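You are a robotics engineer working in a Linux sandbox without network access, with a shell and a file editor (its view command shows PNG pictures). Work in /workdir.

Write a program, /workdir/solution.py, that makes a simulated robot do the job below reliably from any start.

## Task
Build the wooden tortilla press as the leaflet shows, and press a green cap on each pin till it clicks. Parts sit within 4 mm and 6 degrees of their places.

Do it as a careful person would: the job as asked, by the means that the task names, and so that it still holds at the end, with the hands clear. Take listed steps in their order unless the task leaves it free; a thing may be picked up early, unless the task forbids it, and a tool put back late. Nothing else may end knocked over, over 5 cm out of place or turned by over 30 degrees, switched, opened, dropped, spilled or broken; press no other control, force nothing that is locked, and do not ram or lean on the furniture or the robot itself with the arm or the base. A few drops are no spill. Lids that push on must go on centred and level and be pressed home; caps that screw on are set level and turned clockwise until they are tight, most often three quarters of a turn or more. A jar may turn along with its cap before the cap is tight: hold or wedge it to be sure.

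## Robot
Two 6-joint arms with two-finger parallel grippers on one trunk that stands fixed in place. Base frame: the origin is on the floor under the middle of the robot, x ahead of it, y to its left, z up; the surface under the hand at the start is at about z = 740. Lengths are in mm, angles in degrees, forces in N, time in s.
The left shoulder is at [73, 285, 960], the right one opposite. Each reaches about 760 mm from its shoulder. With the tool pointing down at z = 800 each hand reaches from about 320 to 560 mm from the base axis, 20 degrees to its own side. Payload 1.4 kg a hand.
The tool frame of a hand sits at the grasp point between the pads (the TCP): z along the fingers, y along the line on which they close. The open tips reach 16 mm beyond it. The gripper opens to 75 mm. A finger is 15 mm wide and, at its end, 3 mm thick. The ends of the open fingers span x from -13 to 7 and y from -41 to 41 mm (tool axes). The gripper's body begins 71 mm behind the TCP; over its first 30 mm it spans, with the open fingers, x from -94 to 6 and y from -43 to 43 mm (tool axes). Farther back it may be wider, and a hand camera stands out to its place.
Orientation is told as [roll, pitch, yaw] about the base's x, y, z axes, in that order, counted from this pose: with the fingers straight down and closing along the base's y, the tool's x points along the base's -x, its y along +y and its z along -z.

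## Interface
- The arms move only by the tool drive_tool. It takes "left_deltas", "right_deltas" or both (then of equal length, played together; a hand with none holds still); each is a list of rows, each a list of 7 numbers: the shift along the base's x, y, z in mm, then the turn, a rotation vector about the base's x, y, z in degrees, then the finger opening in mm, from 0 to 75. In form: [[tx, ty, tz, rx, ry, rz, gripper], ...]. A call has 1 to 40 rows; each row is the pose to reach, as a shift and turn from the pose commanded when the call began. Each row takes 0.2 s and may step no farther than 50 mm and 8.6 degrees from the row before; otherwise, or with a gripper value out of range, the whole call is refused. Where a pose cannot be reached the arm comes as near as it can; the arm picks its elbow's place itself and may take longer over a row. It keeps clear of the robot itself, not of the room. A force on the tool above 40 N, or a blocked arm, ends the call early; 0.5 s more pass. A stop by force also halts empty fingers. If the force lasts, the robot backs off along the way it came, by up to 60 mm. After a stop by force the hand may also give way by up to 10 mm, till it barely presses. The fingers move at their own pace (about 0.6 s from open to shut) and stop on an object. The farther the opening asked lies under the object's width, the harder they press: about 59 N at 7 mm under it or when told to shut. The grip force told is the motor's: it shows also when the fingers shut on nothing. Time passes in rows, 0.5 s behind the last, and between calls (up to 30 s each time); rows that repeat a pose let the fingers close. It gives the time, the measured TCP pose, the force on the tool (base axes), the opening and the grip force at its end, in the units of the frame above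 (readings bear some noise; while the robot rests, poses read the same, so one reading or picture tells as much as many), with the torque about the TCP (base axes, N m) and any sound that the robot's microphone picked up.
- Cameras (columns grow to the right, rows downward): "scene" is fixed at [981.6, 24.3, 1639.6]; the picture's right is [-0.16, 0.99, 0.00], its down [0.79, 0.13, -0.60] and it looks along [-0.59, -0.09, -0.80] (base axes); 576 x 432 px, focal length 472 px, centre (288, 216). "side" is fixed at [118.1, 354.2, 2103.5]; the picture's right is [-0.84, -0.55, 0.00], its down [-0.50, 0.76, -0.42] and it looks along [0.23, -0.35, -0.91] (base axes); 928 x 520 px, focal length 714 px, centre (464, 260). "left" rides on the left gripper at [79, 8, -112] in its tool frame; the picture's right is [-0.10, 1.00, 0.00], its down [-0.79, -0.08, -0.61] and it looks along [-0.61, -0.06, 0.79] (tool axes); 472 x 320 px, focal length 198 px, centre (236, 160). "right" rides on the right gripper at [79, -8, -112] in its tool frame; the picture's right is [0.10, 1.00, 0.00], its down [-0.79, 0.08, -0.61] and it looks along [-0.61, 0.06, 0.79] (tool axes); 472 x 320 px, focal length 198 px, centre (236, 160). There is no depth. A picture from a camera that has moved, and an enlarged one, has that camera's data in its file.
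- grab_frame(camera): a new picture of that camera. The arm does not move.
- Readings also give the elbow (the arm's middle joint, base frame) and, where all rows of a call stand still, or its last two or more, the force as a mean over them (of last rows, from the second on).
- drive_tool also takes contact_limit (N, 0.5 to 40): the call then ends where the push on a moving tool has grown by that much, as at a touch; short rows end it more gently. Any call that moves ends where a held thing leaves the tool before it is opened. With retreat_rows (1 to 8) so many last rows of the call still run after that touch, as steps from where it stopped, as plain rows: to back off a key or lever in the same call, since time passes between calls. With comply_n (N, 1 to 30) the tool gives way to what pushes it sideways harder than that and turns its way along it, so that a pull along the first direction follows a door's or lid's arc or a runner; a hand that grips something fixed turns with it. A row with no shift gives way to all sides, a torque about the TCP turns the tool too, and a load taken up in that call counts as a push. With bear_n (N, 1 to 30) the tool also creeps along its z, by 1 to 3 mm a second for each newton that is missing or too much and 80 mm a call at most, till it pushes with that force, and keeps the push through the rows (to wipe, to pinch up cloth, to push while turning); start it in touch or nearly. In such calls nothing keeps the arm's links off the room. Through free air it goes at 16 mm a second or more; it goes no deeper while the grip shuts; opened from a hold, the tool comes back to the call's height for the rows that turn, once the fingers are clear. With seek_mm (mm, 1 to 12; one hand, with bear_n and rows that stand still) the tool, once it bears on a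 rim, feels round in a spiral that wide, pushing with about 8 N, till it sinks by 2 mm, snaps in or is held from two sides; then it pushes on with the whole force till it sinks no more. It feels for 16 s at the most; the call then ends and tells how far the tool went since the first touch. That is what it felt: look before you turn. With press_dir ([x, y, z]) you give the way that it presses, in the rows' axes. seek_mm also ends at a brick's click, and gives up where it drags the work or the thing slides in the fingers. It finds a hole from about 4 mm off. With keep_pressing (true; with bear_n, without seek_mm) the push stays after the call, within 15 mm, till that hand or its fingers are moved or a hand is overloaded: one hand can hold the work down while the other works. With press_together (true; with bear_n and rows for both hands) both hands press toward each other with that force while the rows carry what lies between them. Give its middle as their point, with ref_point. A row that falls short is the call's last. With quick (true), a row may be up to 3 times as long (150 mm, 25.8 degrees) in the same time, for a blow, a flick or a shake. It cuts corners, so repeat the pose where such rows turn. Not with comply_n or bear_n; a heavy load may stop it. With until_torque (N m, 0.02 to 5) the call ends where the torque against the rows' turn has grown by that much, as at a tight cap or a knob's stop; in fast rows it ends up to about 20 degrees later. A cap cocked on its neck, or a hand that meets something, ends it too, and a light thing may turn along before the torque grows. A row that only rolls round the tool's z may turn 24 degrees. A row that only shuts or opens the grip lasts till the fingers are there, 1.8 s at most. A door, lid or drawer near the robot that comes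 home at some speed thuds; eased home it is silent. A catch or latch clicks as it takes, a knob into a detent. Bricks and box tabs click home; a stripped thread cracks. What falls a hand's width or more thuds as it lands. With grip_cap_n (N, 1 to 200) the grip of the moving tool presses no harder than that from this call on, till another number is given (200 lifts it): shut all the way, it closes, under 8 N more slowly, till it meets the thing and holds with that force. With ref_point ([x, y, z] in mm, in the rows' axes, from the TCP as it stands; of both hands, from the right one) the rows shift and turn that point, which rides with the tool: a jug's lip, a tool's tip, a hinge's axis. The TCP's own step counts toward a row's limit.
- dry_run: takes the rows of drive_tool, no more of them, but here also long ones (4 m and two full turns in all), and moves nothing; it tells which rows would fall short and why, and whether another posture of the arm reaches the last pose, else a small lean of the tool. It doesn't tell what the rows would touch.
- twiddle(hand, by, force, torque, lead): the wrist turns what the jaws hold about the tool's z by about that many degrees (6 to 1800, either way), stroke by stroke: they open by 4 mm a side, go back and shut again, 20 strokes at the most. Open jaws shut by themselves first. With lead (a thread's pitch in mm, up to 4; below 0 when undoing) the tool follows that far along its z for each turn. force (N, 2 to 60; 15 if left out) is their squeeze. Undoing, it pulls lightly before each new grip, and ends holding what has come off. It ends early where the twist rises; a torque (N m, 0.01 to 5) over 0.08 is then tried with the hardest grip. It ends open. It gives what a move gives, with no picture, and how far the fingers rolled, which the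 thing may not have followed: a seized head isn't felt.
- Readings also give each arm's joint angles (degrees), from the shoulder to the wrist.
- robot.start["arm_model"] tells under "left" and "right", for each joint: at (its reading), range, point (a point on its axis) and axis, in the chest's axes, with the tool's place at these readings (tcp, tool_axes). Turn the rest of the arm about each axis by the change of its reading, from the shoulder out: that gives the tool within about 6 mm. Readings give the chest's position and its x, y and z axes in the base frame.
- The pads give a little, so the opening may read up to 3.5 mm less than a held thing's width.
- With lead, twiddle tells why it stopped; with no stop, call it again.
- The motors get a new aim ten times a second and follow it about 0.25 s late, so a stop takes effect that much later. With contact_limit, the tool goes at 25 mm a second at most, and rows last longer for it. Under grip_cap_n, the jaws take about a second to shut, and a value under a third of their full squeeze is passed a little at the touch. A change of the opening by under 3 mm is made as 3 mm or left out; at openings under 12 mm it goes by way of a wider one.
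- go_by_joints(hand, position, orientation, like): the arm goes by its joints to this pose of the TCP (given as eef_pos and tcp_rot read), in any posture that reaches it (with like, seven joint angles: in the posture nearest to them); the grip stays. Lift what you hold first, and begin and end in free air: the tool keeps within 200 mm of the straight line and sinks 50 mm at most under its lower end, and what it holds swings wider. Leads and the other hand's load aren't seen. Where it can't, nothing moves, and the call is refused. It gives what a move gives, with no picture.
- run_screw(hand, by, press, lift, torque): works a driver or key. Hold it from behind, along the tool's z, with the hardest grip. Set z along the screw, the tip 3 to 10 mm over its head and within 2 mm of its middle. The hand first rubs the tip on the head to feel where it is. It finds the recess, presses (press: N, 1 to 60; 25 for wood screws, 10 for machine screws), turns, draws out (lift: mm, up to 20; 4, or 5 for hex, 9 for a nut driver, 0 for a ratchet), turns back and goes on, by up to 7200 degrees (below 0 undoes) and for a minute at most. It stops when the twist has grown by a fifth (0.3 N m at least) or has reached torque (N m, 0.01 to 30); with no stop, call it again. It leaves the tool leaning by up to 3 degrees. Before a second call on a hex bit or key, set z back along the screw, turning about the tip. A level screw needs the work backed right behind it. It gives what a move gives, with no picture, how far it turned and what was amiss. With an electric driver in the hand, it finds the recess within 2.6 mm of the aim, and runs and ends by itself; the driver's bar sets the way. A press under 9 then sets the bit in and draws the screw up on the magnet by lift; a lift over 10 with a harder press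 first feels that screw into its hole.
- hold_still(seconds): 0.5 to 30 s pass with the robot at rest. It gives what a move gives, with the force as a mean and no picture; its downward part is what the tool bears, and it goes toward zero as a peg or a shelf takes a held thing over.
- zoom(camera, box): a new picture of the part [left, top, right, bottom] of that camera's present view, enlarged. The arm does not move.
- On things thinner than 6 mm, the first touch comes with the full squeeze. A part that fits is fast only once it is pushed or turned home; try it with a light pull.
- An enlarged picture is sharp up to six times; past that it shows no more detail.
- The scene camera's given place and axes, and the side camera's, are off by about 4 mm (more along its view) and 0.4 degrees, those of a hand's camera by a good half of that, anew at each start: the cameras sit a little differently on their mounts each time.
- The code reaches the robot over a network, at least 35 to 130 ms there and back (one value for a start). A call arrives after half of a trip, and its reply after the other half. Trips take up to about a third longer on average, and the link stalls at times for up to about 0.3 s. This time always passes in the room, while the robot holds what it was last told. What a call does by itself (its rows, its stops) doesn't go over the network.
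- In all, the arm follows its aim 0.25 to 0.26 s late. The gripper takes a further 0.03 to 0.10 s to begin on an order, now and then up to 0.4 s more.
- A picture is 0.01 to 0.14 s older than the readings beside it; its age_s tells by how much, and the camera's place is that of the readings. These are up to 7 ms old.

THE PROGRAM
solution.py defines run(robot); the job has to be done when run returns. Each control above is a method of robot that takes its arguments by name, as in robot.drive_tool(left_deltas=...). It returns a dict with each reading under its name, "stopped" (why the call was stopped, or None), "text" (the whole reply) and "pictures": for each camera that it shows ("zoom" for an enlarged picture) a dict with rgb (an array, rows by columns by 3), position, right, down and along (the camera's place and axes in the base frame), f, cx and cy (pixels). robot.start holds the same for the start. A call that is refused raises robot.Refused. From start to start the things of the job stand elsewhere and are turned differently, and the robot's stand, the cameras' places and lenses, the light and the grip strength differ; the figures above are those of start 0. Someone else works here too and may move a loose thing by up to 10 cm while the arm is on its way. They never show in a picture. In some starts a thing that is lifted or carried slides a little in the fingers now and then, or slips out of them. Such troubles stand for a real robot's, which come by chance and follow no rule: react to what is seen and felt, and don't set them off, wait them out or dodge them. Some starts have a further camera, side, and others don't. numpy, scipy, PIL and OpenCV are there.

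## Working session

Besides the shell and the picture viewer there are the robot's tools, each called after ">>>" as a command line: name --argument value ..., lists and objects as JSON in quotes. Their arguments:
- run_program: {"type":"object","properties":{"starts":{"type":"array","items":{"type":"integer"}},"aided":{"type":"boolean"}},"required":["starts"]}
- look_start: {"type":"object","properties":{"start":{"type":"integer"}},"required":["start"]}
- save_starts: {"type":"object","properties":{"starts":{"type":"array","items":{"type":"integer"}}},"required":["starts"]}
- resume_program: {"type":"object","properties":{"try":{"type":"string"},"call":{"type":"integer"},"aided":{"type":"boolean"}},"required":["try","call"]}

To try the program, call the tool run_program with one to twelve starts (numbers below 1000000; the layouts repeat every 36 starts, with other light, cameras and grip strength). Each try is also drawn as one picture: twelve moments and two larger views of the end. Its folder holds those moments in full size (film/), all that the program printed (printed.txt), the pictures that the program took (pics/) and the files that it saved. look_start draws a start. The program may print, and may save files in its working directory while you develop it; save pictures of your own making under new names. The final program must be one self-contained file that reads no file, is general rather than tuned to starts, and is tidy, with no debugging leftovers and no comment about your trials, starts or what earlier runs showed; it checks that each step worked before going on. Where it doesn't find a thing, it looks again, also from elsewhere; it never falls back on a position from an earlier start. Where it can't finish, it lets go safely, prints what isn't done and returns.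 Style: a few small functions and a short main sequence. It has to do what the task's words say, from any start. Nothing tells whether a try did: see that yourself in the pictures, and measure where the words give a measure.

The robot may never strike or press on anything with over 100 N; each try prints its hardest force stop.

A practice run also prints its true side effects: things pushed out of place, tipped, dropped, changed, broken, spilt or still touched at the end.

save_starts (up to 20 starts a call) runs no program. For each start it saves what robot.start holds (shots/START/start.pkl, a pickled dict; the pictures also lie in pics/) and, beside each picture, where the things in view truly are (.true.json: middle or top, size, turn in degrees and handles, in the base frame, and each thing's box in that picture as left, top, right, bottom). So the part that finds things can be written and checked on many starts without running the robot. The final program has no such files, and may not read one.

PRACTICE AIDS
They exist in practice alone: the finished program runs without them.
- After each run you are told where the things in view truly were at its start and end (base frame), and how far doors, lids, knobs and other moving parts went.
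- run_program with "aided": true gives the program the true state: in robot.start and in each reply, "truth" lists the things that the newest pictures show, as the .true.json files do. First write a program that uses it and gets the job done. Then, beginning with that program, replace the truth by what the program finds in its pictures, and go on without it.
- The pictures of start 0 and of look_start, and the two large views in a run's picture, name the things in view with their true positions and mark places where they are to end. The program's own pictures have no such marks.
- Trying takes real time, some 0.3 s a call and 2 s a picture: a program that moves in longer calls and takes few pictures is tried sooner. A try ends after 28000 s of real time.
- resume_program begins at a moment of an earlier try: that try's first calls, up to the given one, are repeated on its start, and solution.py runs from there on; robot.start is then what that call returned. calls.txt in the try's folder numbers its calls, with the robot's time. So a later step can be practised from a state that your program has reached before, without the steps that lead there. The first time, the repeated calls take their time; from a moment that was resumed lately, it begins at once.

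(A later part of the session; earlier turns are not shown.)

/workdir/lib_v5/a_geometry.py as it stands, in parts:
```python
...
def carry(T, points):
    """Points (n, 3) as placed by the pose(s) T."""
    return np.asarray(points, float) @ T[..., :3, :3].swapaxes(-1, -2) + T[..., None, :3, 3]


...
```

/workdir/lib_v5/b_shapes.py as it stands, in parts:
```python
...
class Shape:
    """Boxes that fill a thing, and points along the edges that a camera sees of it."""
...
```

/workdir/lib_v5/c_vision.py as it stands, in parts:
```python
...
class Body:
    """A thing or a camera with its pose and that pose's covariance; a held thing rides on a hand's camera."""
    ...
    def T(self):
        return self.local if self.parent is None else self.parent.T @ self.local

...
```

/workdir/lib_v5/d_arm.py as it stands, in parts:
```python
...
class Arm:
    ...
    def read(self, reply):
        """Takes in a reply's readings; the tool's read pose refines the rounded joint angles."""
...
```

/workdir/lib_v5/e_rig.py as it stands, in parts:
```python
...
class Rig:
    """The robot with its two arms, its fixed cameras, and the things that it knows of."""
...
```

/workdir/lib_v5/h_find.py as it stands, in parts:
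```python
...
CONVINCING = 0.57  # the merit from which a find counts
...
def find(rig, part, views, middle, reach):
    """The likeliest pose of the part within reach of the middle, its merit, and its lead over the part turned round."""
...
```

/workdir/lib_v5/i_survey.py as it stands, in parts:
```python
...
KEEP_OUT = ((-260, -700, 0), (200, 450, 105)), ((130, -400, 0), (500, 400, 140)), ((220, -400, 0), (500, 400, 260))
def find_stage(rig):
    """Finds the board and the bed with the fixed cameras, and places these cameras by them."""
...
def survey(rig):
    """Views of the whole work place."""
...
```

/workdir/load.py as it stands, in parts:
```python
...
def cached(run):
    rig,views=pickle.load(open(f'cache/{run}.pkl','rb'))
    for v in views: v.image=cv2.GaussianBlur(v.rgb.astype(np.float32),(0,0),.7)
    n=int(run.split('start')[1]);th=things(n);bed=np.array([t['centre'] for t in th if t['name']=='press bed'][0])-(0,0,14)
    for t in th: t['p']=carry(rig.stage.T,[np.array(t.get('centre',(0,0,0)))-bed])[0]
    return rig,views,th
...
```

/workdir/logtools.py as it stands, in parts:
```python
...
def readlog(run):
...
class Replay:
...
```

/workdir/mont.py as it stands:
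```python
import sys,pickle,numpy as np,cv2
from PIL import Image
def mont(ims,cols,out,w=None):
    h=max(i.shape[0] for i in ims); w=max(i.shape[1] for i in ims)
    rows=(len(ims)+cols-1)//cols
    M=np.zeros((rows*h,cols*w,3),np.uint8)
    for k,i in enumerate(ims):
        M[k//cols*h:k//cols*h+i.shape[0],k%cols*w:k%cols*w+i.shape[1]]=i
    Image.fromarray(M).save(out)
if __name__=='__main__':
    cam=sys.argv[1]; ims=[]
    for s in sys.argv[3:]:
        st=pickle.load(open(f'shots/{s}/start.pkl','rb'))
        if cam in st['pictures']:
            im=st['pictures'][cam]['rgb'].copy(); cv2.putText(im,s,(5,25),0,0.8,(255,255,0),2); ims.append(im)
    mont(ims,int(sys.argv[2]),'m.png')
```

```bash
cd /workdir && cat lib/d_arm.py lib/e_rig.py lib/f_motion.py
```

```text
# ---------------------------------------------------------------- the arms

LOWER = np.array([-148, -88, 2, -88, 2, -118.])
UPPER = np.array([173, 118, 175, 88, 178, 118.])
FRICTION = np.array([0.28, 0.45, 0.3, 0.65, 0.68, 0.5])  # degrees by which a joint trails its aim
LOAD_FRICTION = np.array([0, 0.085, 0.07, 0.15, 0.15, 0])  # and by how many more for each N m
JUMP = np.array([0.06, 0.15, 0.25, 0.18, 0.15, 0.18])  # degrees by which a sticking joint misses a short step
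STIFFNESS = np.array([80, 80, 80, 10, 10, 10]) * 1000 * RAD  # N mm for each degree
WRIST_TO_TOOL = pose((44, 0, 166.3))
LINK_SHAPES = {1: Shape([((-45, -50, -40), (45, 50, 305))], pitch=40), 2: Shape([((-100, -45, -35), (35, 45, 280))], pitch=40),
               3: Shape([((-70, -38, 35), (70, 38, 108)), ((-35, -45, -35), (35, 45, 40))], pitch=25),
               6: Shape([((-14, -14, -126), (78, 14, -108)), ((74, -21, -134), (100, 21, -103))])}
OFFSET, DRIFT, SAG, PLAY, BASE, MOUNT = (slice(k, k + 6) for k in range(0, 36, 6))
DOUBTS = np.r_[1, 1, 1, 3, 3, 3, [0.08] * 6, 0.1, 0.2, 0.2, 0.5, 0.5, 0.5, [0.08] * 6,
               10, 10, 5, 0.7, 0.7, 0.7, 2.5, 2.5, 2.5, 0.3, 0.3, 0.3]


@functools.cache
def gripper_shape(width):
    boxes = [((-96, -52, -86), (9, 52, -58)), ((-92, -30, -140), (-14, 30, -86))]
    for back, front in itertools.pairwise((-58, -46, -37, -28, -20, -12, -6, 0, 5, 10, 13, 16)):
        heel = np.interp(back, (-51, -37, -22, 0, 16), (-93, -55, -40, -20, -7))
        thickness = np.interp(back, (-55, 0, 16), (27, 7, 3))
        boxes += [((heel, y, back), (7, y + thickness, front)) for y in (width / 2, -width / 2 - thickness)]
    return Shape(boxes)


def weight_torques(q):
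    """Roughly what the arm's own weight asks of each joint, in N m."""
    upper, fore, hand = np.moveaxis(np.cumsum(q[..., 1:4], -1) * RAD, -1, 0)
    side = (q[..., 4] - 90) * RAD
    wrist = (1.07 + 0.55 * np.cos(side)) * np.sin(hand)
    elbow = wrist + 4.9 * np.sin(fore) - 1.4 * np.cos(fore)
    return np.stack([0 * side, elbow + 8.5 * np.sin(upper), elbow, wrist, 0.55 * np.cos(hand) * np.sin(side), 0 * side], -1)


def picture_pose(picture):
    axes = np.array([picture['right'], picture['down'], picture['along']]).T
    return pose(picture['position'], rotvec(axes))


def leverage(T, frame, shift=np.zeros(3), turn=np.zeros(3)):
    """How the pose T moves, in its own axes, when a frame that carries it shifts and turns in that frame's axes."""
    D = inv(T) @ frame
    shift, turn = D[:3, :3] @ shift, D[:3, :3] @ turn
    return np.r_[shift + np.cross(D[:3, 3], turn) * RAD, turn]


class Arm:
    """One arm: its kinematics, and a running estimate of how far it truly is from what its motors read."""

    def __init__(self, name, start):
        self.name, self.sign = name, 1 if name == 'right' else -1
        self.stand = pose((60, -300 * self.sign, 960))
        self.axes = (self.sign * Z, Y, Y, Y, self.sign * X, self.sign * Z)
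        self.errors, self.cov = np.zeros(36), np.diag(DOUBTS ** 2)
        self.mount = inv(self.told_pose(start)) @ picture_pose(start['pictures'][name])
        self.camera = Body(name)
        self.q = np.delete(start[name + '_joint angles'], 2)
        self.lean, self.drags, self.grip, self.held = np.zeros(6), np.zeros((2, 6)), 75.0, None
        self.read(start)
        self.aim, self.adrift = self.q, False

    def told_pose(self, reply):
        T = pose(reply[self.name + '_eef_pos'])
        T[:3, :3] = Rotation.from_euler('xyz', reply[self.name + '_tcp_rot'], degrees=True).as_matrix() * (-1, 1, -1)
        return T

    def frames(self, q, stand):
        """The frames of the six joints and of the tool."""
        shifts = ((0, 0, 0), (20, 0, 0), (0, 0, 264), (-60, 0, 245), (0, 0, 74), (0, 0, 0))
        angles = np.moveaxis(q - (0, 0, 0, 0, 90, 0), -1, 0)
        steps = [pose(shift, np.multiply.outer(angle, axis)) for shift, angle, axis in zip(shifts, angles, self.axes)]
        return list(itertools.accumulate([stand, *steps, WRIST_TO_TOOL], np.matmul))[1:]

    def ideal_tool(self, q):
        return self.frames(q, self.stand)[-1]

    def bend(self, q):
        """True joint angles less the read ones."""
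        e = self.errors
        return e[OFFSET] + e[DRIFT] + e[SAG] * weight_torques(q) + e[PLAY] * self.lean

    def true_stand(self):
        return nudge(self.stand, self.errors[BASE])

    def true_frames(self, q):
        return self.frames(q + self.bend(q), self.true_stand())

    def jacobian(self, frames, T):
        return np.array([leverage(T, frame, turn=axis) for frame, axis in zip(frames, self.axes)]).T

    def solve(self, T):
        """Joint readings at which the tool truly stands at the pose(s) T; NaN where it cannot."""
        W = inv(self.true_stand()) @ T @ inv(WRIST_TO_TOOL)
        x, y, z = np.moveaxis(W[..., :3, 3], -1, 0)
        swing = np.arctan2(y, x)
        M = spin(Z, -swing / RAD) @ W
        pitch = np.arctan2(M[..., 0, 2], M[..., 2, 2]) % (2 * np.pi)
        out, up, forearm = np.hypot(x, y) - 20 - 74 * np.sin(pitch), z - 74 * np.cos(pitch), np.hypot(60, 245)
        cosine = (out ** 2 + up ** 2 - 264 ** 2 - forearm ** 2) / (2 * 264 * forearm)
        fold = np.arccos(np.clip(cosine, -1, 1))
        shoulder = np.arctan2(out, up) - np.arctan2(forearm * np.sin(fold), 264 + forearm * cosine)
        elbow = fold + np.arctan2(60, 245)
        q = np.stack([self.sign * swing, shoulder, elbow, pitch - shoulder - elbow,
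                      np.pi / 2 - self.sign * np.arcsin(np.clip(M[..., 1, 2], -1, 1)),
                      self.sign * np.arctan2(M[..., 1, 0], M[..., 1, 1])], -1) / RAD
        return np.where(np.abs(cosine)[..., None] < 1, q - self.bend(q), np.nan)

    def read(self, reply):
        """Takes in a reply's readings; the tool's read pose refines the rounded joint angles."""
        q = np.delete(reply[self.name + '_joint angles'], 2)
        frames = self.frames(q, self.stand)
        rows = np.vstack([np.eye(6), self.jacobian(frames, frames[-1]) * np.repeat([[0.4], [1]], 3, 0)])
        miss = gap(frames[-1], self.told_pose(reply)) * np.repeat([0.4, 1], 3)
        q = q + np.linalg.lstsq(rows, np.r_[np.zeros(6), miss], rcond=None)[0]
        keep = np.ones(36)
        keep[DRIFT] = np.exp(-norm(q - self.q) / 25)
        self.errors, self.cov = self.errors * keep, self.cov * np.outer(keep, keep) + np.diag(DOUBTS ** 2 * (1 - keep ** 2))
        self.lean = np.where(np.abs(q - self.q) > 0.15, np.sign(q - self.q), self.lean)
        self.q, self.width = q, reply[self.name + '_width']
        self.told = reply[self.name + '_eef_pos'], reply[self.name + '_tcp_rot']
        self.predict()

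    def predict(self):
        frames = self.true_frames(self.q)
        self.tool = frames[-1]
        self.expected = self.camera.local = nudge(self.tool @ self.mount, self.errors[MOUNT])
        J, stand = self.jacobian(frames, self.expected), self.true_stand()
        base = np.array([leverage(self.expected, stand, unit6[:3], unit6[3:]) for unit6 in np.eye(6)]).T
        self.slopes = np.hstack([J, J, J * weight_torques(self.q), J * self.lean, base, np.eye(6)])
        self.camera.cov = self.slopes @ self.cov @ self.slopes.T + spread(0.1, 0.02)

    def learn(self):
        """Passes what the pictures told of the camera's pose on to the estimate of the errors."""
        before = self.slopes @ self.cov @ self.slopes.T + spread(0.1, 0.02)
        gain = self.cov @ self.slopes.T @ inv(before)
        self.errors = self.errors + gain @ gap(self.expected, self.camera.local)
        self.cov = self.cov - gain @ (before - self.camera.cov) @ gain.T
        self.predict()

    def solids(self, q=None, width=None):
        """The gripper and the links, at one posture or at many."""
        frames = self.true_frames(self.q if q is None else q)
        hand = Body(self.name, gripper_shape(round(self.width if width is None else width)), frames[-1])
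        return [hand] + [Body(self.name, shape, frames[k]) for k, shape in LINK_SHAPES.items()]

    def lag(self, q, way):
        """By how much the joints trail their aims when they go that way, from -1 to 1."""
        learnt = self.drags[0] * (1 - way) / 2 + self.drags[1] * (1 + way) / 2
        return way * (FRICTION + LOAD_FRICTION * np.abs(weight_torques(q))) + learnt

    def give(self, q, force, tip):
        """How far beyond q the soft joints must aim to push with a force at the tip, and to bear the load."""
        frames = self.true_frames(q)
        loads = [(force, frames[-1] @ tip)]
        if self.held:
            loads.append((self.held.weight * Z, frames[-1] @ self.grasp()))
        torques = sum(np.stack([np.sum(np.cross(T[..., :3, 3] - frame[..., :3, 3], push) * (frame[..., :3, :3] @ axis), -1)
                                for frame, axis in zip(frames, self.axes)], -1) for push, T in loads)
        return torques / STIFFNESS

    def grasp(self):
        """The held part's pose in the tool's frame."""
        return inv(self.tool) @ self.held.T


# ---------------------------------------------------------------- driving and looking

class Rig:
    """The robot with its two arms, its fixed cameras, and the things that it knows of."""

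    def __init__(self, robot):
        self.robot, self.heard, self.setbacks, self.busy = robot, [], 0, None
        self.left, self.right = self.arms = [Arm(name, robot.start) for name in ('left', 'right')]
        self.lenses = robot.start['pictures']
        self.fixed = [Body(name, None, picture_pose(picture), spread(4, 0.4))
                      for name, picture in self.lenses.items() if name not in ('left', 'right')]
        self.stage, self.parts = Part('stage', stage_shape(), DARK, [0 * X]), make_parts()
        self.furniture, self.keep_out, self.laundry = [], [], None

    def other(self, arm):
        return self.left if arm is self.right else self.right

    def holder(self, part):
        return next((arm for arm in self.arms if arm.held is part), None)

    def placed(self):
        return [part for part in self.parts if part.local is not None]

    def things(self):
        return self.furniture + self.keep_out + [self.stage] + self.placed()

    def obstacles(self, arm):
        return [thing for thing in self.things() if thing is not arm.held] + self.other(arm).solids()

    def clicked(self):
        return any('snap' in line or 'click' in line for line in self.heard)

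    def hear(self, reply):
        self.heard += [line for line in reply['text'].splitlines() if line.startswith('heard')]
        if 'heard' in reply['text']: note('TEXT', [l for l in reply['text'].splitlines() if 'heard' in l])
        return reply

    def take(self, reply):
        for arm in self.arms:
            arm.read(reply)
        return self.hear(reply)

    def drive(self, paths, **options):
        """Plays lists of joint aims, one for each arm that is to move."""
        length = max(map(len, paths.values()))
        paths = {arm: np.array([arm.aim, *path] + [path[-1]] * (length - len(path))) for arm, path in paths.items()}
        splits = np.ceil(np.max([stride(arm, path, 46, 8) for arm, path in paths.items()], 0) + 1e-6)
        marks = np.concatenate([k + np.arange(1, n + 1) / n for k, n in enumerate(splits)])
        for first in range(0, len(marks), 40):
            rows = {}
            for arm, path in paths.items():
                aims = np.array([np.interp(marks[first:first + 40], range(length + 1), joint) for joint in path.T]).T
                start, poses = arm.ideal_tool(arm.aim), arm.ideal_tool(aims)
                rows[arm.name + '_deltas'] = np.c_[poses[:, :3, 3] - start[:3, 3], rotvec(poses @ inv(start)),
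                                                   np.full(len(aims), arm.grip)].tolist()
                arm.aim = aims[-1]
            reply = self.take(self.robot.drive_tool(**rows, **options))
            if reply['stopped'] or 'out of reach' in reply['text']:
                note('STOPPED', reply['stopped'], [line for line in reply['text'].split('\n') if not line.startswith(('left_', 'right_', 'chest'))])
                for arm in self.arms if reply['stopped'] else paths:
                    arm.aim, arm.adrift = arm.q, arm in paths
                for arm in paths:
                    self.regain(arm)
                raise Setback(reply['stopped'] or 'a move fell short')

    def regain(self, arm):
        """A call that ends early leaves the arm's aim in doubt; makes it aim at where it is, if the robot agrees."""
        with contextlib.suppress(self.robot.Refused):
            aim, (position, orientation) = arm.q, arm.told
            self.take(self.robot.go_by_joints(hand=arm.name, position=list(position), orientation=list(orientation)))
            arm.aim, arm.adrift = aim, False

    def blockers(self, camera):
        return [body for arm in self.arms for body in arm.solids()[:1 if arm.camera is camera else None]]

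    def snap(self, camera, point=None, span=None):
        """A view from the camera; with a span, enlarged to show about that many mm around the point."""
        blockers = self.blockers(camera)
        if span is None:
            return View(self.hear(self.robot.grab_frame(camera=camera.name))['pictures'][camera.name], camera, blockers)
        whole = View(self.lenses[camera.name], camera)
        (pixel,), (depth,) = whole.project(point[None])
        half = whole.size / 2 * np.clip(span * whole.f / depth / whole.size[1], 1 / 6, 1)
        pixel = np.clip(pixel, half, whole.size - half)
        box = np.round(np.r_[pixel - half, pixel + half]).tolist()
        return View(self.hear(self.robot.zoom(camera=camera.name, box=box))['pictures']['zoom'], camera, blockers)


def stride(arm, postures, shift, turn):
    """How many times that shift or turn the tool moves from each posture to the next."""
    poses = arm.ideal_tool(postures)
    moves = gap(poses[:-1], poses[1:])
    return np.maximum(norm(moves[:, :3], axis=1) / shift, norm(moves[:, 3:], axis=1) / turn)


def steps(arm, start, end, shift=35, turn=7):
    """Postures from start to end, at most that many mm and degrees apart."""
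    count = int(8 * stride(arm, np.linspace(start, end, 9), shift, turn).max()) + 1
    return list(np.linspace(start, end, count + 1)[1:])


# ---------------------------------------------------------------- moving

PARKED = np.array([-25, -10, 100, 70, 90, 0.])
STILL, HERE = np.zeros(3), np.eye(4)
TRUNK = Shape([((-95, -440, 798), (157, 440, 855))] + [((20, y - 40, 855), (100, y + 40, 1000)) for y in (-300, 300)], pitch=999)


def clearance(movers, obstacles, most=30.0):
    """The least distance between the movers, at each of their many poses, and the obstacles."""
    least = np.full(len(movers[0].local), most)
    for mover in movers:
        skin, middle, half = mover.shape.skin, mover.shape.middle, mover.shape.half
        for body in obstacles:
            local = inv(body.T) @ mover.local
            centres, extents = carry(local, [middle])[:, 0], np.abs(local[:, :3, :3]) @ half
            for low, high in body.shape.boxes:
                near = np.maximum(low - centres - extents, centres - extents - high).max(1) < least
                if near.any():
                    points = np.float32(local[near, :3, :3]) @ np.float32(skin.T) + np.float32(local[near, :3, 3:])
                    apart = np.maximum(np.float32(low)[:, None] - points, points - np.float32(high)[:, None])
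                    least[near] = np.minimum(least[near], apart.max(1).min(1))
    return least


def strain(q):
    """How near postures are to the joints' limits and to a stretched elbow; infinite if too near."""
    room = np.nan_to_num(np.minimum(q - LOWER - (0, 0, 20, 0, 0, 0), UPPER - q))
    return np.where(room.min(-1) > 6, np.exp(np.minimum(6 - room, 0) / 10).sum(-1), np.inf)


def room_from_robot(arm, postures, width, load=()):
    """The room between the hand and the rest of the robot, as it truly is and as the robot itself reckons it."""
    hand, upper_arm, forearm, wrist, camera = arm.solids(np.vstack([postures, postures - arm.bend(postures)]), width)
    folded = [Body('', body.shape, inv(upper_arm.local) @ body.local) for body in (hand, camera)]
    trunk = Body('trunk', TRUNK, arm.true_stand() @ inv(arm.stand))
    room = np.minimum(clearance([hand, forearm, wrist, camera], [trunk], 45.0),
                      clearance(folded, [Body('', upper_arm.shape, HERE)], 45.0) + 4)
    room = (room.reshape(2, -1) - [[4], [11]]).min(0)
    return np.minimum(room, clearance(load, [trunk])) if load else room


def room_along(rig, arm, postures):
    width = max(arm.width, arm.grip)
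    solids = arm.solids(postures, width)
    load = [Body('load', arm.held.shape, solids[0].local @ arm.grasp())] if arm.held else []
    return np.minimum(clearance(solids + load, rig.obstacles(arm)), room_from_robot(arm, postures, width, load))


def route(rig, arm, goal):
    """Joint aims that take the arm to the goal, well clear of everything."""
    ends = np.array([arm.q, goal])
    end_room, end_tools = room_along(rig, arm, ends), arm.true_frames(ends)[-1]
    for attempt in range(500):
        size, chance, care = min(attempt, 60) ** 0.5, attempt > 3, 1 - attempt / 600
        above = arm.solve(moved(end_tools, size * (7 * Z + chance * RANDOM.normal(0, 3, (2, 3)))))
        vias = ends + size * (chance * RANDOM.normal(0, 2, (2, 6)) + (0, -7, 0, 5, 0, 0))
        stops = np.array([arm.q, above[0], *vias, above[1], goal])
        wanted = np.isfinite(strain(stops)) & (attempt > 0) & (RANDOM.random(6) > 0.3 * chance)
        legs = list(itertools.pairwise([arm.q, *stops[1:-1][wanted[1:-1]], goal]))
        path = np.array([q for leg in legs for q in steps(arm, *leg, 15, 4)])
        away = norm((arm.true_frames(path)[-1][:, None] - end_tools)[..., :3, 3], axis=-1)
        if (room_along(rig, arm, path) >= np.minimum((end_room - 3 + 0.15 * care * away).min(1), 25 * care)).all():
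            return [q for leg in legs for q in steps(arm, *leg)]
    raise Setback(f'no free way for the {arm.name} arm')


def travel(rig, arm, goal):
    """Goes round all obstacles to a posture, and eases into it."""
    if np.isnan(goal).any():
        raise Setback(f'out of the {arm.name} arm\'s reach')
    path = np.array([arm.q, *route(rig, arm, goal)])
    last = np.linspace(path[-2], goal, 11)[[5, 8, 9, 10]]
    play(rig, arm, np.vstack([path[1:-1], last]))
    if arm.adrift and not arm.held:
        rig.regain(arm)


def aims_for(arm, postures, force=STILL, tip=HERE):
    """Aims that make the joints pass through the postures in spite of friction and load."""
    ahead = postures[np.minimum(np.arange(len(postures)) + 1, len(postures) - 1)]
    behind = np.vstack([arm.q, arm.q, postures])[:len(postures)]
    lags = arm.lag(postures, np.clip((ahead - behind) / 0.12, -1, 1))
    return np.clip(postures + lags + arm.give(postures, force, tip), LOWER + 3, UPPER - 3)


def play(rig, arm, postures, force=STILL, tip=HERE):
    """Goes through the postures, and learns from the last stretch how far the joints trail."""
    if np.isnan(postures).any():
        raise Setback(f'out of the {arm.name} arm\'s reach')
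    stretch = postures[-1] - np.vstack([arm.q, postures])[-6:][0]
    rig.drive({arm: aims_for(arm, postures, force, tip)})
    arm.drags += 0.25 * np.clip(postures[-1] - arm.q, -0.6, 0.6) * (np.outer((-1, 1), stretch) > 2)


def glide(rig, arm, target, tip=HERE, force=STILL, pace=5.0):
    """Moves the tip (a frame riding on the tool) straight to the target, by about pace mm a row."""
    start = arm.tool @ tip
    way = gap(start, target)
    count = int(max(norm(way[:3]), 3 * norm(way[3:])) / pace) + 2
    shares = np.r_[0.02, np.arange(1, count) / (count - 0.6), 1]
    play(rig, arm, arm.solve(nudge(start, np.outer(shares, way)) @ inv(tip)), force, tip)


def creep(rig, arm, target, tip, within, force=STILL):
    """A short step toward the target, by those of the sticky joints that are likeliest to bring the tip within the bounds."""
    here, within = arm.tool @ tip, np.array(within)
    miss, slopes = gap(here, target) / within, arm.jacobian(arm.true_frames(arm.q), here) / within[:, None]
    used = grid(*[(0, 1)] * 6)[1:]
    changes = np.linalg.pinv(slopes * used[:, None]) @ miss * used
    scatter = used * JUMP * norm(slopes, axis=0) * np.where(changes * arm.lean < 0, 1.5, 1)
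    change = changes[np.argmin(norm(miss - changes @ slopes.T, axis=1) ** 2 + norm(scatter, axis=1) ** 2)]
    change = change / max(1, np.abs(change).max() / 6)
    way, rest = np.sign(change), arm.q + arm.give(arm.q, STILL, tip)
    lag = np.where(way * (arm.aim - rest - arm.lag(arm.q, way)) > 0, arm.aim - rest, arm.lag(arm.q, way))
    lag = np.clip(lag, arm.lag(arm.q, -1) - 0.6, arm.lag(arm.q, 1) + 0.6)
    aim = np.clip(arm.q + arm.give(arm.q, force, tip) + lag + change, LOWER + 3, UPPER - 3)
    rig.drive({arm: aim - np.outer((0.8, 0.5, 0.25, 0), change)})


def settle(rig, arm, target, tip, within):
    """Creeps up on the target till the tip is within the bounds."""
    for _ in range(7):
        if (np.abs(gap(arm.tool @ tip, target)) >= within).any():
            creep(rig, arm, target, tip, within)


def set_grip(rig, arm, opening):
    arm.grip = float(min(opening, 75))
    rig.drive({arm: [arm.aim] * 4})


def park(rig, arm):
    if norm(arm.q - PARKED) > 10:
        travel(rig, arm, PARKED)


def rise(rig, arm):
    if arm.tool[2, 3] < rig.stage.T[2, 3] + 200:
        travel(rig, arm, arm.q - (0, 20, 0, 0, 0, 0))
```

```bash
cd /workdir && cat lib/b2_parts.py; cat devlog.py xe.py t45.py t49.py ck.py logtools.py; ls runs | tail -12
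```

```text
# ---------------------------------------------------------------- the parts

LIGHT, DARK = ((0.18, 0.09), (-0.34, 0.12)), ((0.46, 0.13), (-0.3, 0.17))
RED, GREEN, WHITE = ((0.78, 0.18), (-0.09, 0.11)), ((-0.34, 0.09), (-0.36, 0.1)), ((0.07, 0.12), (-0.1, 0.12))
PINCH = pose((-3, 0, 8))  # the pads' middle in the tool's frame


class Part(Body):
    """A loose thing, with its hue, the ways it can rest and be gripped, and its weight in N."""

    def __init__(self, name, shape, hue, rests, grips=(), weight=0):
        super().__init__(name, shape)
        self.hue, self.weight = hue, weight
        self.hunches, self.unsure, self.fitted = [], False, False
        self.grips, self.widths, self.costs = (np.array([grip[k] for grip in grips]) for k in range(3))
        radius = norm(shape.skin, axis=1).max()
        self.grain, self.guesses = 4 if radius < 200 else 8, 40 if radius < 20 else 12
        self.yaw_step = min(20, 2.2 * self.grain / radius / RAD)
        self.rests = grounded(shape, pose(turn=rests))
        leans = [spin(axis, angle) @ T for T in self.rests for axis in (X, Y) for angle in (-25, 25)]
        self.leans = grounded(shape, np.array(leans))


def grounded(shape, poses):
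    return moved(poses, -carry(poses, shape.skin)[..., 2].min(-1)[:, None] * Z)


def grips(closing, down, width, points, tilts, reach, cost=0.0):
    """Tool poses in a part's frame whose fingers reach that far down past a point, with their widths and costs.

    A positive tilt leans the hand toward its camera.
    """
    ends, found = gripper_shape(0).skin[gripper_shape(0).skin[:, 2] > -1], []
    for sign, point, tilt in itertools.product((1, -1), points, tilts):
        axes = np.array([np.cross(sign * closing, down), sign * closing, down]).T
        T = pose(point, rotvec(axes)) @ spin(Y, -tilt) @ inv(PINCH)
        T = moved(T, (reach - ((carry(T, ends) - point) @ down).max()) * down)
        found.append((T, width, cost + ((tilt - 10) / 60) ** 2))
    return found


def all_round(ways, axis, step):
    return [(S @ T, *rest) for S in spin(axis, np.arange(0, 360, step)) for T, *rest in ways]


def make_post(name, height, hue):
    top, spots = [height / 2 * Z], np.outer((height / 2 - 18, 0, 20 - height / 2), Z)
    ways = grips(X, -Z, 14, top, range(-60, 61, 10), 26) + grips(Y, -Z, 32, top, range(-60, 61, 10), 26)
    flat = grips(X, Y, 14, spots, range(-30, 46, 15), 12)
    for roll, reach in ((0, 5), (-10, 2), (10, 2)):
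        down, across, _ = spin(Z, roll)[:3, :3].T
        flat += grips(across, down, 32, spots, (-30, -15, 0, 15, 25, 35, 45), reach, abs(roll) / 7)
    rests = [0 * X, 180 * X, 90 * X, -90 * X, 90 * Y, -90 * Y]
    return Part(name, post_shape(height), hue, rests, ways + all_round(flat, Z, 180), height / 350)


def make_lid():
    ways = grips(X, -Z, 28, [(0, y, 35) for y in (4, -12, 20)], range(-30, 51, 10), 10)
    return Part('lid', lid_shape(), DARK, [0 * X], ways, 4.0)


def make_lever():
    ways = grips(X, -Z, 28, np.outer((0, -30, 30), Y), range(-30, 51, 10), 8)
    return Part('lever', lever_shape(), DARK, [0 * X, 90 * Y], all_round(ways, Y, 180), 1.3)


def make_pin():
    ways = grips(Y, -Z, 20, [-39 * X], range(-10, 51, 10), 7.5)
    return Part('pin', pin_shape(), RED, [0 * X], all_round(ways, X, 45), 0.35)


def make_cap():
    ways = grips(Y, -Z, 20, [3 * X, 8 * X], range(-45, 46, 15), 7.5)
    return Part('cap', cap_shape(), GREEN, [0 * X, 90 * Y, -90 * Y], all_round(ways, X, 45), 0.1)


def make_leaflet():
    return Part('leaflet', leaflet_shape(), WHITE, [-60 * Y])


def make_parts():
    posts = [make_post(*kind) for kind in [('tall post', 99.8, DARK)] * 2 + [('short post', 74.6, LIGHT)] * 2]
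    return [make_leaflet(), make_lid(), make_lever(), make_pin(), make_pin(), make_cap(), make_cap(), *posts]


import pickle as _pickle,sys as _sys,types as _types,os as _os,copy as _copy
class _Logged:
    def __init__(s,r):
        s._r=r;s.start=r.start;s.Refused=r.Refused;s._f=open('log.pkl','wb');_pickle.dump(s._pack(r.start),s._f);s.calls=0
    def _pack(s,d):
        d=dict(d)
        if d.get('pictures'): d['pictures']={k:dict(p,rgb=None) for k,p in d['pictures'].items()}
        return d
    def __getattr__(s,n):
        def call(**k):
            s.calls+=1;_calls[0]=s.calls
            try: r=getattr(s._r,n)(**k)
            except s._r.Refused as e:
                _pickle.dump((n,k,str(e)),s._f);s._f.flush();raise
            _pickle.dump((n,k,s._pack(r)),s._f);s._f.flush();return r
        return call
_notes=[None];_calls=[0]
def note(*a):
    if _notes[0] is None: _notes[0]=open(globals().get('NOTES','notes.txt'),'w')
    with np.printoptions(precision=1,suppress=True,linewidth=250): print(_calls[0],*[round(float(x),2) if isinstance(x,(float,np.floating)) else x for x in a],file=_notes[0],flush=True)
_G=globals()
class _P(_pickle.Pickler):
    def persistent_id(s,o):
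        if isinstance(o,type) and _G.get(o.__name__) is o and o.__name__ in('Rig','Arm','Body','Part','Shape','Job','View'): return o.__name__
        if isinstance(o,_Logged) or type(o).__name__=='Replay': return 'None'
    def reducer_override(s,o):
        if type(o).__name__ in('Rig','Arm','Body','Part','Shape','Job','View'): return object.__new__,(type(o),),o.__dict__
        return NotImplemented
class _U(_pickle.Unpickler):
    def persistent_load(s,n): return _G.get(n)
def _key(r): return '%.1f_%.1f_%.1f'%(r['time'],r['left_eef_pos'][0],r['right_eef_pos'][0])
def checkpoint(rig,tag):
    if type(rig.robot).__name__=='Replay': rig.robot.hold_still(seconds=.5);return
    r=rig.robot.hold_still(seconds=.5);rig.calls=rig.robot.calls
    lenses=rig.lenses;rig.lenses={k:dict(p,rgb=np.zeros(p['rgb'].shape,np.uint8)[:,:,:1]) for k,p in lenses.items()}
    import gzip
    with gzip.open(f'ck_{_key(r)}.pkl','wb') as f: _P(f).dump(rig)
    rig.lenses=lenses;note('CHECKPOINT',tag,r['time'])
def resume(robot):
    import glob,gzip
    if robot.start['time']<.3: return None
    rig=_U(gzip.open(min(sorted(glob.glob('/workdir/runs/*/ck_*.pkl'))[::-1],key=lambda f:np.abs(np.array(f.split('ck_')[1][:-4].split('_'),float)-np.array(_key(robot.start).split('_'),float))@(5,1,1)))).load();rig.robot=robot;robot.calls=_calls[0]=rig.calls
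    for p,q in zip(rig.parts,make_parts()): p.__dict__.update({k:v for k,v in q.__dict__.items() if k not in('local','cov','parent','hunches','unsure','fitted')})
    for p in rig.parts: p.__dict__.setdefault('unsure',False);p.__dict__.setdefault('hunches',[]);p.__dict__.setdefault('fitted',any(j.part is p for j in rig.jobs))
    rig.__dict__.setdefault('keep_out',[])
    for a in rig.arms: a.__dict__.setdefault('adrift',False)
    _,rig.laundry=rig.furniture=[Body('',Shape(b,pitch=999),rig.stage.T) for b in([TABLE],LAUNDRY)]
    jobs=leaflet_steps()
    for j,o in zip(jobs,rig.jobs): j.part=o.part
    rig.jobs=jobs
    return rig
_run=run
def run(robot): _run(robot if type(robot).__name__=='Replay' else _Logged(robot))
def run(robot):
    rig=resume(robot)
    try:
        if rig is None:
            rig=Rig(robot);rig.jobs=leaflet_steps();find_stage(rig)
        while job:=next_job(rig,rig.jobs):
            complete(rig,job);checkpoint(rig,job.name)
    except (Setback,robot.Refused) as e: print('GAVE UP',e);note('GAVE UP',e)
    stand_clear(rig,([j for j in rig.jobs if not j.part] or rig.jobs)[0]);note('END')
exec(open('ck.py').read())
def fresh(run,i):
    rig=loadck(run,i)
    for p,q in zip(rig.parts,make_parts()): p.__dict__.update({k:v for k,v in q.__dict__.items() if k not in('local','cov','parent','hunches','unsure','fitted')})
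    jobs=leaflet_steps()
    for j,o in zip(jobs,rig.jobs): j.part=o.part
    rig.jobs=jobs;rig.setbacks=0;return rig
if __name__=='__main__':
  for spec in sys.argv[1:]:
    run,i=spec.split(':');rig=fresh(run,int(i));job=next_job(rig,rig.jobs);t=time.time()
    m=best_move(rig,job.candidates(rig),job)
    print(run,job.name,job.place,rig.stage.T[:2,3],m and (m.arm.name,m.final,round(m.cost,2)),round(time.time()-t,1))
    if m and m.final:
        tool=m.target@m.grip;w=job.way_out(rig,m.target);q=m.arm.solve(np.array([tool,moved(tool,w),tool@BACK]));print(q,room_from_robot(m.arm,q,33),strain(q))
# replay from a checkpoint with overlays:  t49.py run ck_index upto show_calls
exec(open('ck.py').read())
run=sys.argv[1];rig=loadck(run,int(sys.argv[2]));R=rig.robot=Loose(run,int(sys.argv[3]));R.rig=rig;R.i=rig.calls
show=[int(x) for x in sys.argv[4].split(',')];ims=[]
for a in rig.arms: a.adrift=False
_note=note
def note(*a): _note(R.i,*a)
_obs=observe
def observe(rig,views,parts=()):
    f=_obs(rig,views,parts)
    th=R.L[R.i-1][2].get('truth');th=th['things'] if isinstance(th,dict) else th
    if parts and th:
      for p in parts:
        t=min((t for t in th if 'centre' in t),key=lambda t:norm(t['centre']-p.T[:3,3]));bed=[t for t in th if t['name']=='press bed']
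        if bed: print('   est',carry(inv(rig.stage.T),[p.T[:3,3]])[0],'true',np.array(t['centre'])-bed[0]['centre']+(0,0,14),rotvec(p.T@inv(pose(turn=rotvec(p.T)*0)))*0 if 0 else p.T[:3,0]/RAD,t['yaw'],t['tilt'],[(round(float(x.mean()),2),len(x)) for k,x in f.items() if k[1] is p])
    if R.i in show: ims.extend(draw(v,[rig.stage,*parts],2,[rig.stage]+rig.placed()) for v in views)
    return f
jobs=leaflet_steps()
for j,o in zip(jobs,rig.jobs): j.part=o.part
try: complete(rig,next_job(rig,jobs))
except EndOfLog as e: print(e)
if ims: cv2.imwrite('m.png',np.vstack([np.hstack([cv2.resize(i,(700,480),interpolation=cv2.INTER_AREA) for i in (ims+[ims[0]*0])[k:k+2]]) for k in range(0,len(ims),2)])[...,::-1])
exec(open('load.py').read())
import gzip
_G=globals()
class _U(pickle.Unpickler):
    def persistent_load(s,n): return _G.get(n)
def loadck(run,i=-1):
    fs=sorted(glob.glob(folder(run)+'/ck_*.pkl'),key=lambda f:float(f.split('ck_')[1].split('_')[0]));return _U(gzip.open(fs[i])).load()
def commanded(rig,arm,k):
    D=np.array(k[arm.name+'_deltas']);C=arm.ideal_tool(arm.aim);return pose(C[:3,3]+D[:,:3])@pose(turn=D[:,3:6])@pose(turn=rotvec(C))
import pickle,cv2,glob,os,numpy as np
def folder(run): return (glob.glob(f'runs/{run}') or sorted(glob.glob(f'runs/{run}*')))[-1]
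def _unpack(d):
    d=dict(d)
    if d.get('pictures'): d['pictures']={k:dict(p,rgb=cv2.imread(p['file'])[...,::-1].copy()) for k,p in d['pictures'].items()}
    return d
def readlog(run):
    D=folder(run);f=open(D+'/log.pkl','rb');start=pickle.load(f);L=[]
    while True:
        try: n,k,r=pickle.load(f)
        except (EOFError,pickle.UnpicklingError): break
        L.append((n,k,r))
    files=sorted(glob.glob(D+'/pics/*.png'),key=lambda f:-int(os.path.basename(f).split('_')[0]))
    first=[f for f in files if os.path.basename(f).startswith('000')];files=[f for f in files if f not in first]
    for k,p in (start.get('pictures') or {}).items(): p['file']=f'{D}/pics/000_{k}.png'
    for n,k,r in L:
        if not isinstance(r,str):
            for k,p in (r.get('pictures') or {}).items(): p['file']=files.pop() if files else None
    return _unpack(start),L
class EndOfLog(BaseException): pass
class Replay:
    replaying=True
    class Refused(Exception): pass
    def __init__(s,run,upto=None): s.start,s.L=readlog(run);s.i=0;s.run=run;s.upto=upto or len(s.L)
    def __getattr__(s,n):
        def call(**k):
            if s.i>=s.upto: raise EndOfLog(s.i)
            m,kk,r=s.L[s.i];s.i+=1
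            if m!=n or kk.get('camera')!=k.get('camera'): raise EndOfLog(f'diverged at {s.i}: {m} vs {n}')
            if isinstance(r,str): raise s.Refused(r)
            return _unpack(r)
        return call
class Loose(Replay):
    """Follows the log's looks, whatever the program does between them."""
    rig=None;last=None
    def drive_tool(s,**k):
        if s.i>=s.upto: raise EndOfLog(s.i)
        if s.L[s.i][0]=='drive_tool': s.last=s.L[s.i][2];s.i+=1
        return dict(s.last,pictures={})
    def grab_frame(s,camera):
        while s.L[s.i][0]!='grab_frame':
            if s.L[s.i][0]=='drive_tool': s.last=s.L[s.i][2];s.rig.take(s.last)
            s.i+=1
        if s.i>=s.upto or s.L[s.i][1]['camera']!=camera: raise EndOfLog(f'diverged {s.i}')
        s.i+=1;return _unpack(s.L[s.i-1][2])
031_start24
031_start25
032_start21
033_start21
034_start21
035_start20
036_start54
036_start55
036_start57
036_start58
036_start59
036_start61
```

```bash
cd /workdir && cat load.py; ls runs/036_start55 | head; ls runs/036_start55/pics | wc -l; grep -nE "^[0-9]+ (cap|lid|lever|pin|leaflet|tall|short|JOB|SETB)" runs/036_start55/notes.txt | cut -c1-160 | head -30
```

```text
import sys,pickle,glob,json,time,os
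for f in sorted(glob.glob('lib/[a-y]*.py'),key=lambda f:f.replace('b2_','c2_').replace('c_','c1_')): exec(compile(open(f).read(),f,'exec'))
from mont import mont
from logtools import *
np.set_printoptions(precision=2,suppress=True,linewidth=200)
def things(n):
    T={}
    for f in glob.glob(f'shots/{n%36}/pics/*.true.json'):
        for t in json.load(open(f))['things']: T[(t['name'],tuple(t.get('centre',t.get('top',[]))))]=t
    return list(T.values())
def draw(v,bodies,sc=1,solids=None):
    im=cv2.resize(v.rgb,None,fx=sc,fy=sc,interpolation=cv2.INTER_CUBIC)
    for b in bodies:
        k=visible_edges(v,b,solids or bodies);u=(outline(v,b,k)[1]*sc).astype(int);[cv2.circle(im,(int(a),int(b)),1,(0,255,255),-1) for a,b in u]
    return im
class Stub:
    def __init__(s,n): s.start=pickle.load(open(f'shots/{n}/start.pkl','rb'))
def cached(run):
    rig,views=pickle.load(open(f'cache/{run}.pkl','rb'))
    for v in views: v.image=cv2.GaussianBlur(v.rgb.astype(np.float32),(0,0),.7)
    n=int(run.split('start')[1]);th=things(n);bed=np.array([t['centre'] for t in th if t['name']=='press bed'][0])-(0,0,14)
    for t in th: t['p']=carry(rig.stage.T,[np.array(t.get('centre',(0,0,0)))-bed])[0]
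    return rig,views,th
RUNS=sorted(os.path.basename(f)[:-4] for f in glob.glob('cache/0*.pkl'))
def note(*a): print(*[round(float(x),2) if isinstance(x,(float,np.floating)) else x for x in a])
calls.txt
film
film.png
log.pkl
notes.txt
pics
printed.txt
solution.py
1856
1:5 JOB tall post (21.8, -112, 54.1) 0
2:40 leaflet [0.  0.4 0.3 0.5 0.6 0.3 0.8 0.3 0.4 0.3 0.5 0.5 0.3 0.8 0.8 0.7 0.7] 0
3:40 lid [0.  0.9 0.9 0.1 0.4 0.4 0.9 0.9 0.4 0.4 0.  0.1 0.5 0.9 0.4 0.  0. ] 0.45
4:40 lever [0.  0.7 0.7 0.6 0.7 0.7 0.5 0.  0.7 0.6 0.  0.5 0.  0.7 0.  0.7 0.6] 0.56
5:40 pin [0.  0.8 0.8 0.4 0.5 0.8 0.4 0.4 0.7 0.8 0.4 0.  0.4 0.8 0.  0.  0.8] 0.0
6:40 pin [0.  0.8 0.5 0.8 0.4 0.7 0.4 0.5 0.4 0.4 0.  0.4 0.4 0.8 0.  0.  0.8] 0.0
7:40 cap [0.  0.8 0.5 0.4 0.4 0.4 0.4 0.8 0.7 0.6 0.4 0.6 0.6 0.6 0.6 0.4 0.3 0.5 0.3 0.  0.5 0.6 0.3 0.6 0.4 0.5 0.3 0.2 0.1 0.5 0.4 0.3 0.2 0.2 0.1 0.1 0.1 0.
8:40 cap [0.  0.3 0.3 0.3 0.2 0.1 0.3 0.2 0.2 0.1 0.1 0.1 0.2 0.2 0.3 0.1 0.2 0.2 0.2 0.2 0.3 0.2 0.1 0.2 0.1 0.1 0.2 0.2 0.2 0.3 0.3 0.1 0.2 0.1 0.1 0.2 0.2 0.
10:40 tall post [0.  0.9 0.9 0.9 0.4 0.3 0.4 0.9 0.4 0.6 0.2 0.7 0.6 0.9 0.9 0.4 0.4] 0.43
11:40 tall post [0.  0.9 0.4 0.3 0.4 0.4 0.2 0.6 0.5 0.2 0.2 0.6 0.5 0.9 0.9 0.4 0.4] 0.37
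12:40 short post [0.  1.  0.7 1.  0.  1.  0.4 0.9 0.4 0.4 0.3 0.3 0.6 1.  1.  0.4 0.4] 0.4
13:40 short post [0.  0.9 0.4 0.3 0.9 0.4 0.3 0.  0.3 0.2 0.  0.3 0.  0.9 0.9 0.5 0.5] 0.46
14:75 cap [0.  0.3 0.1 0.2 0.2 0.2 0.1 0.2 0.2 0.2 0.1 0.2 0.2 0.1 0.2 0.2 0.2 0.2 0.2 0.1 0.2 0.2 0.  0.  0.2 0.1 0.2 0.2 0.2 0.3 0.2 0.2 0.1 0.2 0.  0.2 0.2 0
16:80 cap [0.  0.3 0.1 0.2 0.2 0.1 0.2 0.2 0.2 0.1 0.2 0.2 0.2 0.2 0.2 0.2 0.  0.  0.2 0.2 0.2 0.2 0.1 0.2 0.1 0.2 0.2 0.3 0.2 0.2 0.2 0.  0.2 0.3 0.2 0.2 0.1 0
18:115 cap [0.  0.4 0.3 0.1 0.2 0.2 0.2 0.2 0.1 0.1 0.2 0.1 0.2 0.1 0.2 0.2 0.3 0.  0.2 0.3 0.2 0.2 0.1 0.2 0.1 0.2 0.2 0.2 0.2 0.1 0.1 0.2 0.2 0.2 0.2 0.  0.2 
20:120 cap [0.  0.3 0.4 0.1 0.2 0.2 0.2 0.2 0.2 0.2 0.1 0.2 0.1 0.2 0.2 0.2 0.2 0.2 0.1 0.1 0.  0.2 0.  0.2 0.1 0.2 0.2 0.2 0.  0.1 0.1 0.2 0.3 0.2 0.2 0.3 0.2 
22:125 cap [0.  0.3 0.4 0.1 0.2 0.2 0.2 0.2 0.2 0.2 0.1 0.1 0.2 0.2 0.2 0.2 0.2 0.  0.2 0.2 0.2 0.  0.2 0.1 0.2 0.2 0.1 0.2 0.2 0.3 0.2 0.  0.2 0.1 0.2 0.1 0.2 
24:130 cap [0.  0.3 0.4 0.1 0.2 0.2 0.2 0.2 0.2 0.1 0.2 0.1 0.2 0.2 0.2 0.2 0.2 0.  0.2 0.  0.2 0.2 0.2 0.2 0.2 0.2 0.1 0.2 0.2 0.1 0.2 0.2 0.  0.2 0.2 0.2 0.1 
26:135 cap [0.  0.3 0.4 0.1 0.2 0.2 0.2 0.2 0.1 0.2 0.2 0.1 0.2 0.2 0.2 0.  0.  0.  0.2 0.2 0.2 0.2 0.2 0.3 0.2 0.2 0.1 0.1 0.1 0.2 0.1 0.2 0.2 0.2 0.2 0.2 0.2 
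28:135 SETBACK the cap is not to be found
29:135 JOB tall post (21.8, -112, 54.1) 1
30:170 cap [0.  0.4 0.2 0.1 0.1 0.1 0.1 0.1 0.2 0.2 0.2 0.3 0.1 0.1 0.2 0.1 0.2 0.1 0.1 0.1 0.2 0.1 0.3 0.2 0.1 0.1 0.1 0.2 0.2 0.2 0.2 0.1 0.2 0.1 0.2 0.2 0.1 
32:205 cap [0.  0.3 0.2 0.2 0.2 0.2 0.1 0.2 0.1 0.3 0.3 0.2 0.1 0.1 0.2 0.2 0.3 0.2 0.1 0.2 0.2 0.1 0.2 0.2 0.2 0.2 0.1 0.1 0.2 0.2 0.2 0.  0.2 0.2 0.2 0.2 0.1 
34:210 cap [0.  0.3 0.2 0.2 0.2 0.2 0.2 0.2 0.3 0.1 0.3 0.2 0.1 0.2 0.1 0.2 0.2 0.2 0.2 0.2 0.2 0.2 0.3 0.1 0.2 0.2 0.2 0.2 0.  0.2 0.1 0.2 0.2 0.2 0.3 0.2 0.2 
36:245 cap [0.  0.3 0.2 0.2 0.2 0.2 0.2 0.2 0.2 0.1 0.3 0.2 0.1 0.3 0.2 0.2 0.2 0.2 0.2 0.2 0.2 0.2 0.2 0.2 0.2 0.2 0.2 0.2 0.2 0.2 0.1 0.2 0.2 0.3 0.2 0.2 0.2 
38:250 cap [0.  0.3 0.2 0.2 0.2 0.2 0.2 0.2 0.2 0.2 0.1 0.2 0.3 0.2 0.3 0.2 0.2 0.2 0.2 0.  0.2 0.2 0.2 0.2 0.2 0.2 0.2 0.2 0.2 0.1 0.2 0.2 0.1 0.2 0.2 0.2 0.3 
40:255 cap [0.  0.3 0.2 0.2 0.2 0.2 0.2 0.2 0.2 0.2 0.1 0.2 0.3 0.2 0.3 0.2 0.2 0.  0.2 0.2 0.2 0.2 0.2 0.2 0.2 0.2 0.2 0.3 0.2 0.2 0.1 0.2 0.2 0.2 0.2 0.3 0.2 
42:260 cap [0.  0.3 0.2 0.2 0.2 0.2 0.2 0.2 0.3 0.1 0.2 0.3 0.2 0.  0.2 0.3 0.3 0.3 0.2 0.2 0.2 0.2 0.2 0.2 0.2 0.2 0.2 0.2 0.2 0.2 0.2 0.2 0.1 0.2 0.3 0.2 0.2 
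44:265 cap [0.  0.3 0.2 0.3 0.3 0.1 0.2 0.2 0.2 0.2 0.3 0.2 0.2 0.2 0.2 0.3 0.2 0.2 0.2 0.2 0.2 0.2 0.2 0.2 0.2 0.2 0.1 0.2 0.2 0.2 0.1 0.2 0.2 0.2 0.2 0.2 0.2 
46:265 SETBACK the cap is not to be found
```

View /workdir/runs/036_start55/pics/000_scene.png

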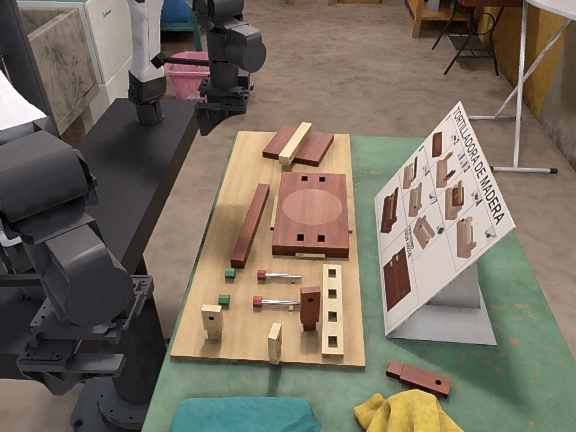

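```bash
cd /workdir && cat mkviews.py; cat > t52.py <<'E'
exec(open('load.py').read())
run=sys.argv[1]
R=Replay(run);rig=Rig(R)
_n=note
def note(*a): pass
find_stage(rig)
rig.keep_out=[Body('anything', Shape(KEEP_OUT, pitch=999), rig.stage.T)]
views=survey(rig)
for v in views: v.image=None
rig.robot=None
pickle.dump((rig,views),open(f'cache/{run}.pkl','wb'))
print(R.i,len(views),rig.stage.T[:3,3])
E
time python3 t52.py 036_start55; time python3 t52.py 036_start61
```

```text
exec(open('load.py').read())
for run in sys.argv[1:]:
    RANDOM=np.random.default_rng(0);r=Replay(run);rig=Rig(r);find_stage(rig);views=survey(rig);rig.robot=None
    for v in views: v.image=None
    pickle.dump((rig,views),open(f'cache/{run}.pkl','wb'))
40 24 [485.13  47.29 752.  ]
40 24 [443.05 105.19 752.  ]
real	0m2.726s
user	0m2.527s
sys	0m0.421s

real	0m2.504s
user	0m2.450s
sys	0m0.317s
```

```bash
cd /workdir && cat > t53.py <<'E'
exec(open('load.py').read())
rig,views,th=cached(sys.argv[1])
_n=note
def note(*a): pass
for t in th: print(t['name'],t['p'])
for part in rig.parts:
    middle, reach = ((260, 0, 0), (100, 250)) if part.name == 'leaflet' else ((0, -50, 0), (240, 480))
    best,merit,lead=find(rig,part,views,carry(rig.stage.T,[middle])[0],reach)
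    print(part.name,best.T[:3,3],round(merit,2),round(lead,2))
    if merit>CONVINCING: part.local,part.cov=best.local,best.cov
for v in views: v.image=None
pickle.dump((rig,views),open(f'cache/{sys.argv[1]}.pkl','wb'))
E
time python3 t53.py 036_start55
```

```text
Traceback (most recent call last):
  File "/workdir/t53.py", line 2, in <module>
    rig,views,th=cached(sys.argv[1])
                 ~~~~~~^^^^^^^^^^^^^
  File "<string>", line 21, in cached
IndexError: list index out of range

real	0m0.353s
user	0m0.470s
sys	0m0.044s
```

```bash
cd /workdir && ls shots; cat > t53.py <<'E'
exec(open('load.py').read())
def cached2(run):
    rig,views=pickle.load(open(f'cache/{run}.pkl','rb'))
    for v in views: v.image=cv2.GaussianBlur(v.rgb.astype(np.float32),(0,0),.7)
    s,L=readlog(run);th={}
    for r in [s]+[l[2] for l in L[:40]]:
        t=r.get('truth') or [];t=t['things'] if isinstance(t,dict) else t
        for x in t:
            if 'centre' in x: th[(x['name'],tuple(np.round(np.array(x['centre'])/10)))]=x
    th=list(th.values());bed=np.array([t['centre'] for t in th if t['name']=='press bed'][0])-(0,0,14)
    for t in th: t['p']=np.array(t['centre'])-bed+rig.stage.T[:3,3]
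    return rig,views,th
if __name__=='__main__':
  rig,views,th=cached2(sys.argv[1])
  _n=note
  def note(*a): pass
  for t in th: print(t['name'],t['p'],t.get('yaw'),t.get('tilt'))
  for part in rig.parts:
    part.local=None
  for part in rig.parts:
    middle, reach = ((260, 0, 0), (100, 250)) if part.name == 'leaflet' else ((0, -50, 0), (240, 480))
    best,merit,lead=find(rig,part,views,carry(rig.stage.T,[middle])[0],reach)
    print(part.name,best.T[:3,3],round(merit,2),round(lead,2))
    if merit>CONVINCING: part.local,part.cov=best.local,best.cov
  for v in views: v.image=None
  pickle.dump((rig,views),open(f'cache/{sys.argv[1]}.pkl','wb'))
E
time python3 t53.py 036_start55
```

```text
0
1
10
1085
11
12
13
14
15
16
17
2
3
36
37
39
4
41
5
6
7
73
8
9
short post [ 326.13 -309.71  789.  ] 178.0 0
short post [ 435.13 -349.71  789.  ] 78.0 0
tall post [ 668.13 -367.71  747.  ] -109.0 90
tall post [ 489.13 -281.71  802.  ] -169.0 0
press lid [435.13 330.29 775.  ] 74.0 0
press lever [352.13  -0.71 764.  ] -95.0 0
hinge pin [ 428.13 -162.71  762.  ] -90.0 90
hinge pin [ 428.13 -232.71  762.  ] -90.0 90
pin cap [ 329.13 -162.71  762.  ] -90.0 90
pin cap [ 329.13 -232.71  762.  ] -90.0 90
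folded teal t-shirt [ 406.13 -525.71  771.  ] -89.0 0
tortilla press work board [420.13  47.29 753.  ] -90.0 0
folded white t-shirt [ 404.13 -522.71  750.  ] -91.0 0
press bed [485.13  47.29 766.  ] -90.0 0
leaflet [726.13 -76.71 873.  ] -92.0 0
yellow t-shirt [ 653.13 -508.71  768.  ] None None
leaflet [706.72 -73.16 875.55] 0.83 0.83
lid [437.85 352.84 751.  ] 0.91 0.46
lever [349.56 -31.2  763.19] 0.75 0.18
pin [ 430.16 -163.31  762.01] 0.8 0.8
pin [ 430.89 -233.39  761.94] 0.79 0.79
cap [ 332.25 -234.42  762.13] 0.8 0.04
cap [ 521.15 -495.82  795.52] 0.47 0.03
tall post [ 492.48 -281.56  802.4 ] 0.94 0.51
tall post [ 673.16 -365.46  747.15] 0.94 0.56
short post [ 329.62 -311.37  789.66] 0.96 0.56
short post [ 439.2  -350.45  789.9 ] 0.95 0.49
real	0m50.781s
user	1m8.790s
sys	0m2.153s
```

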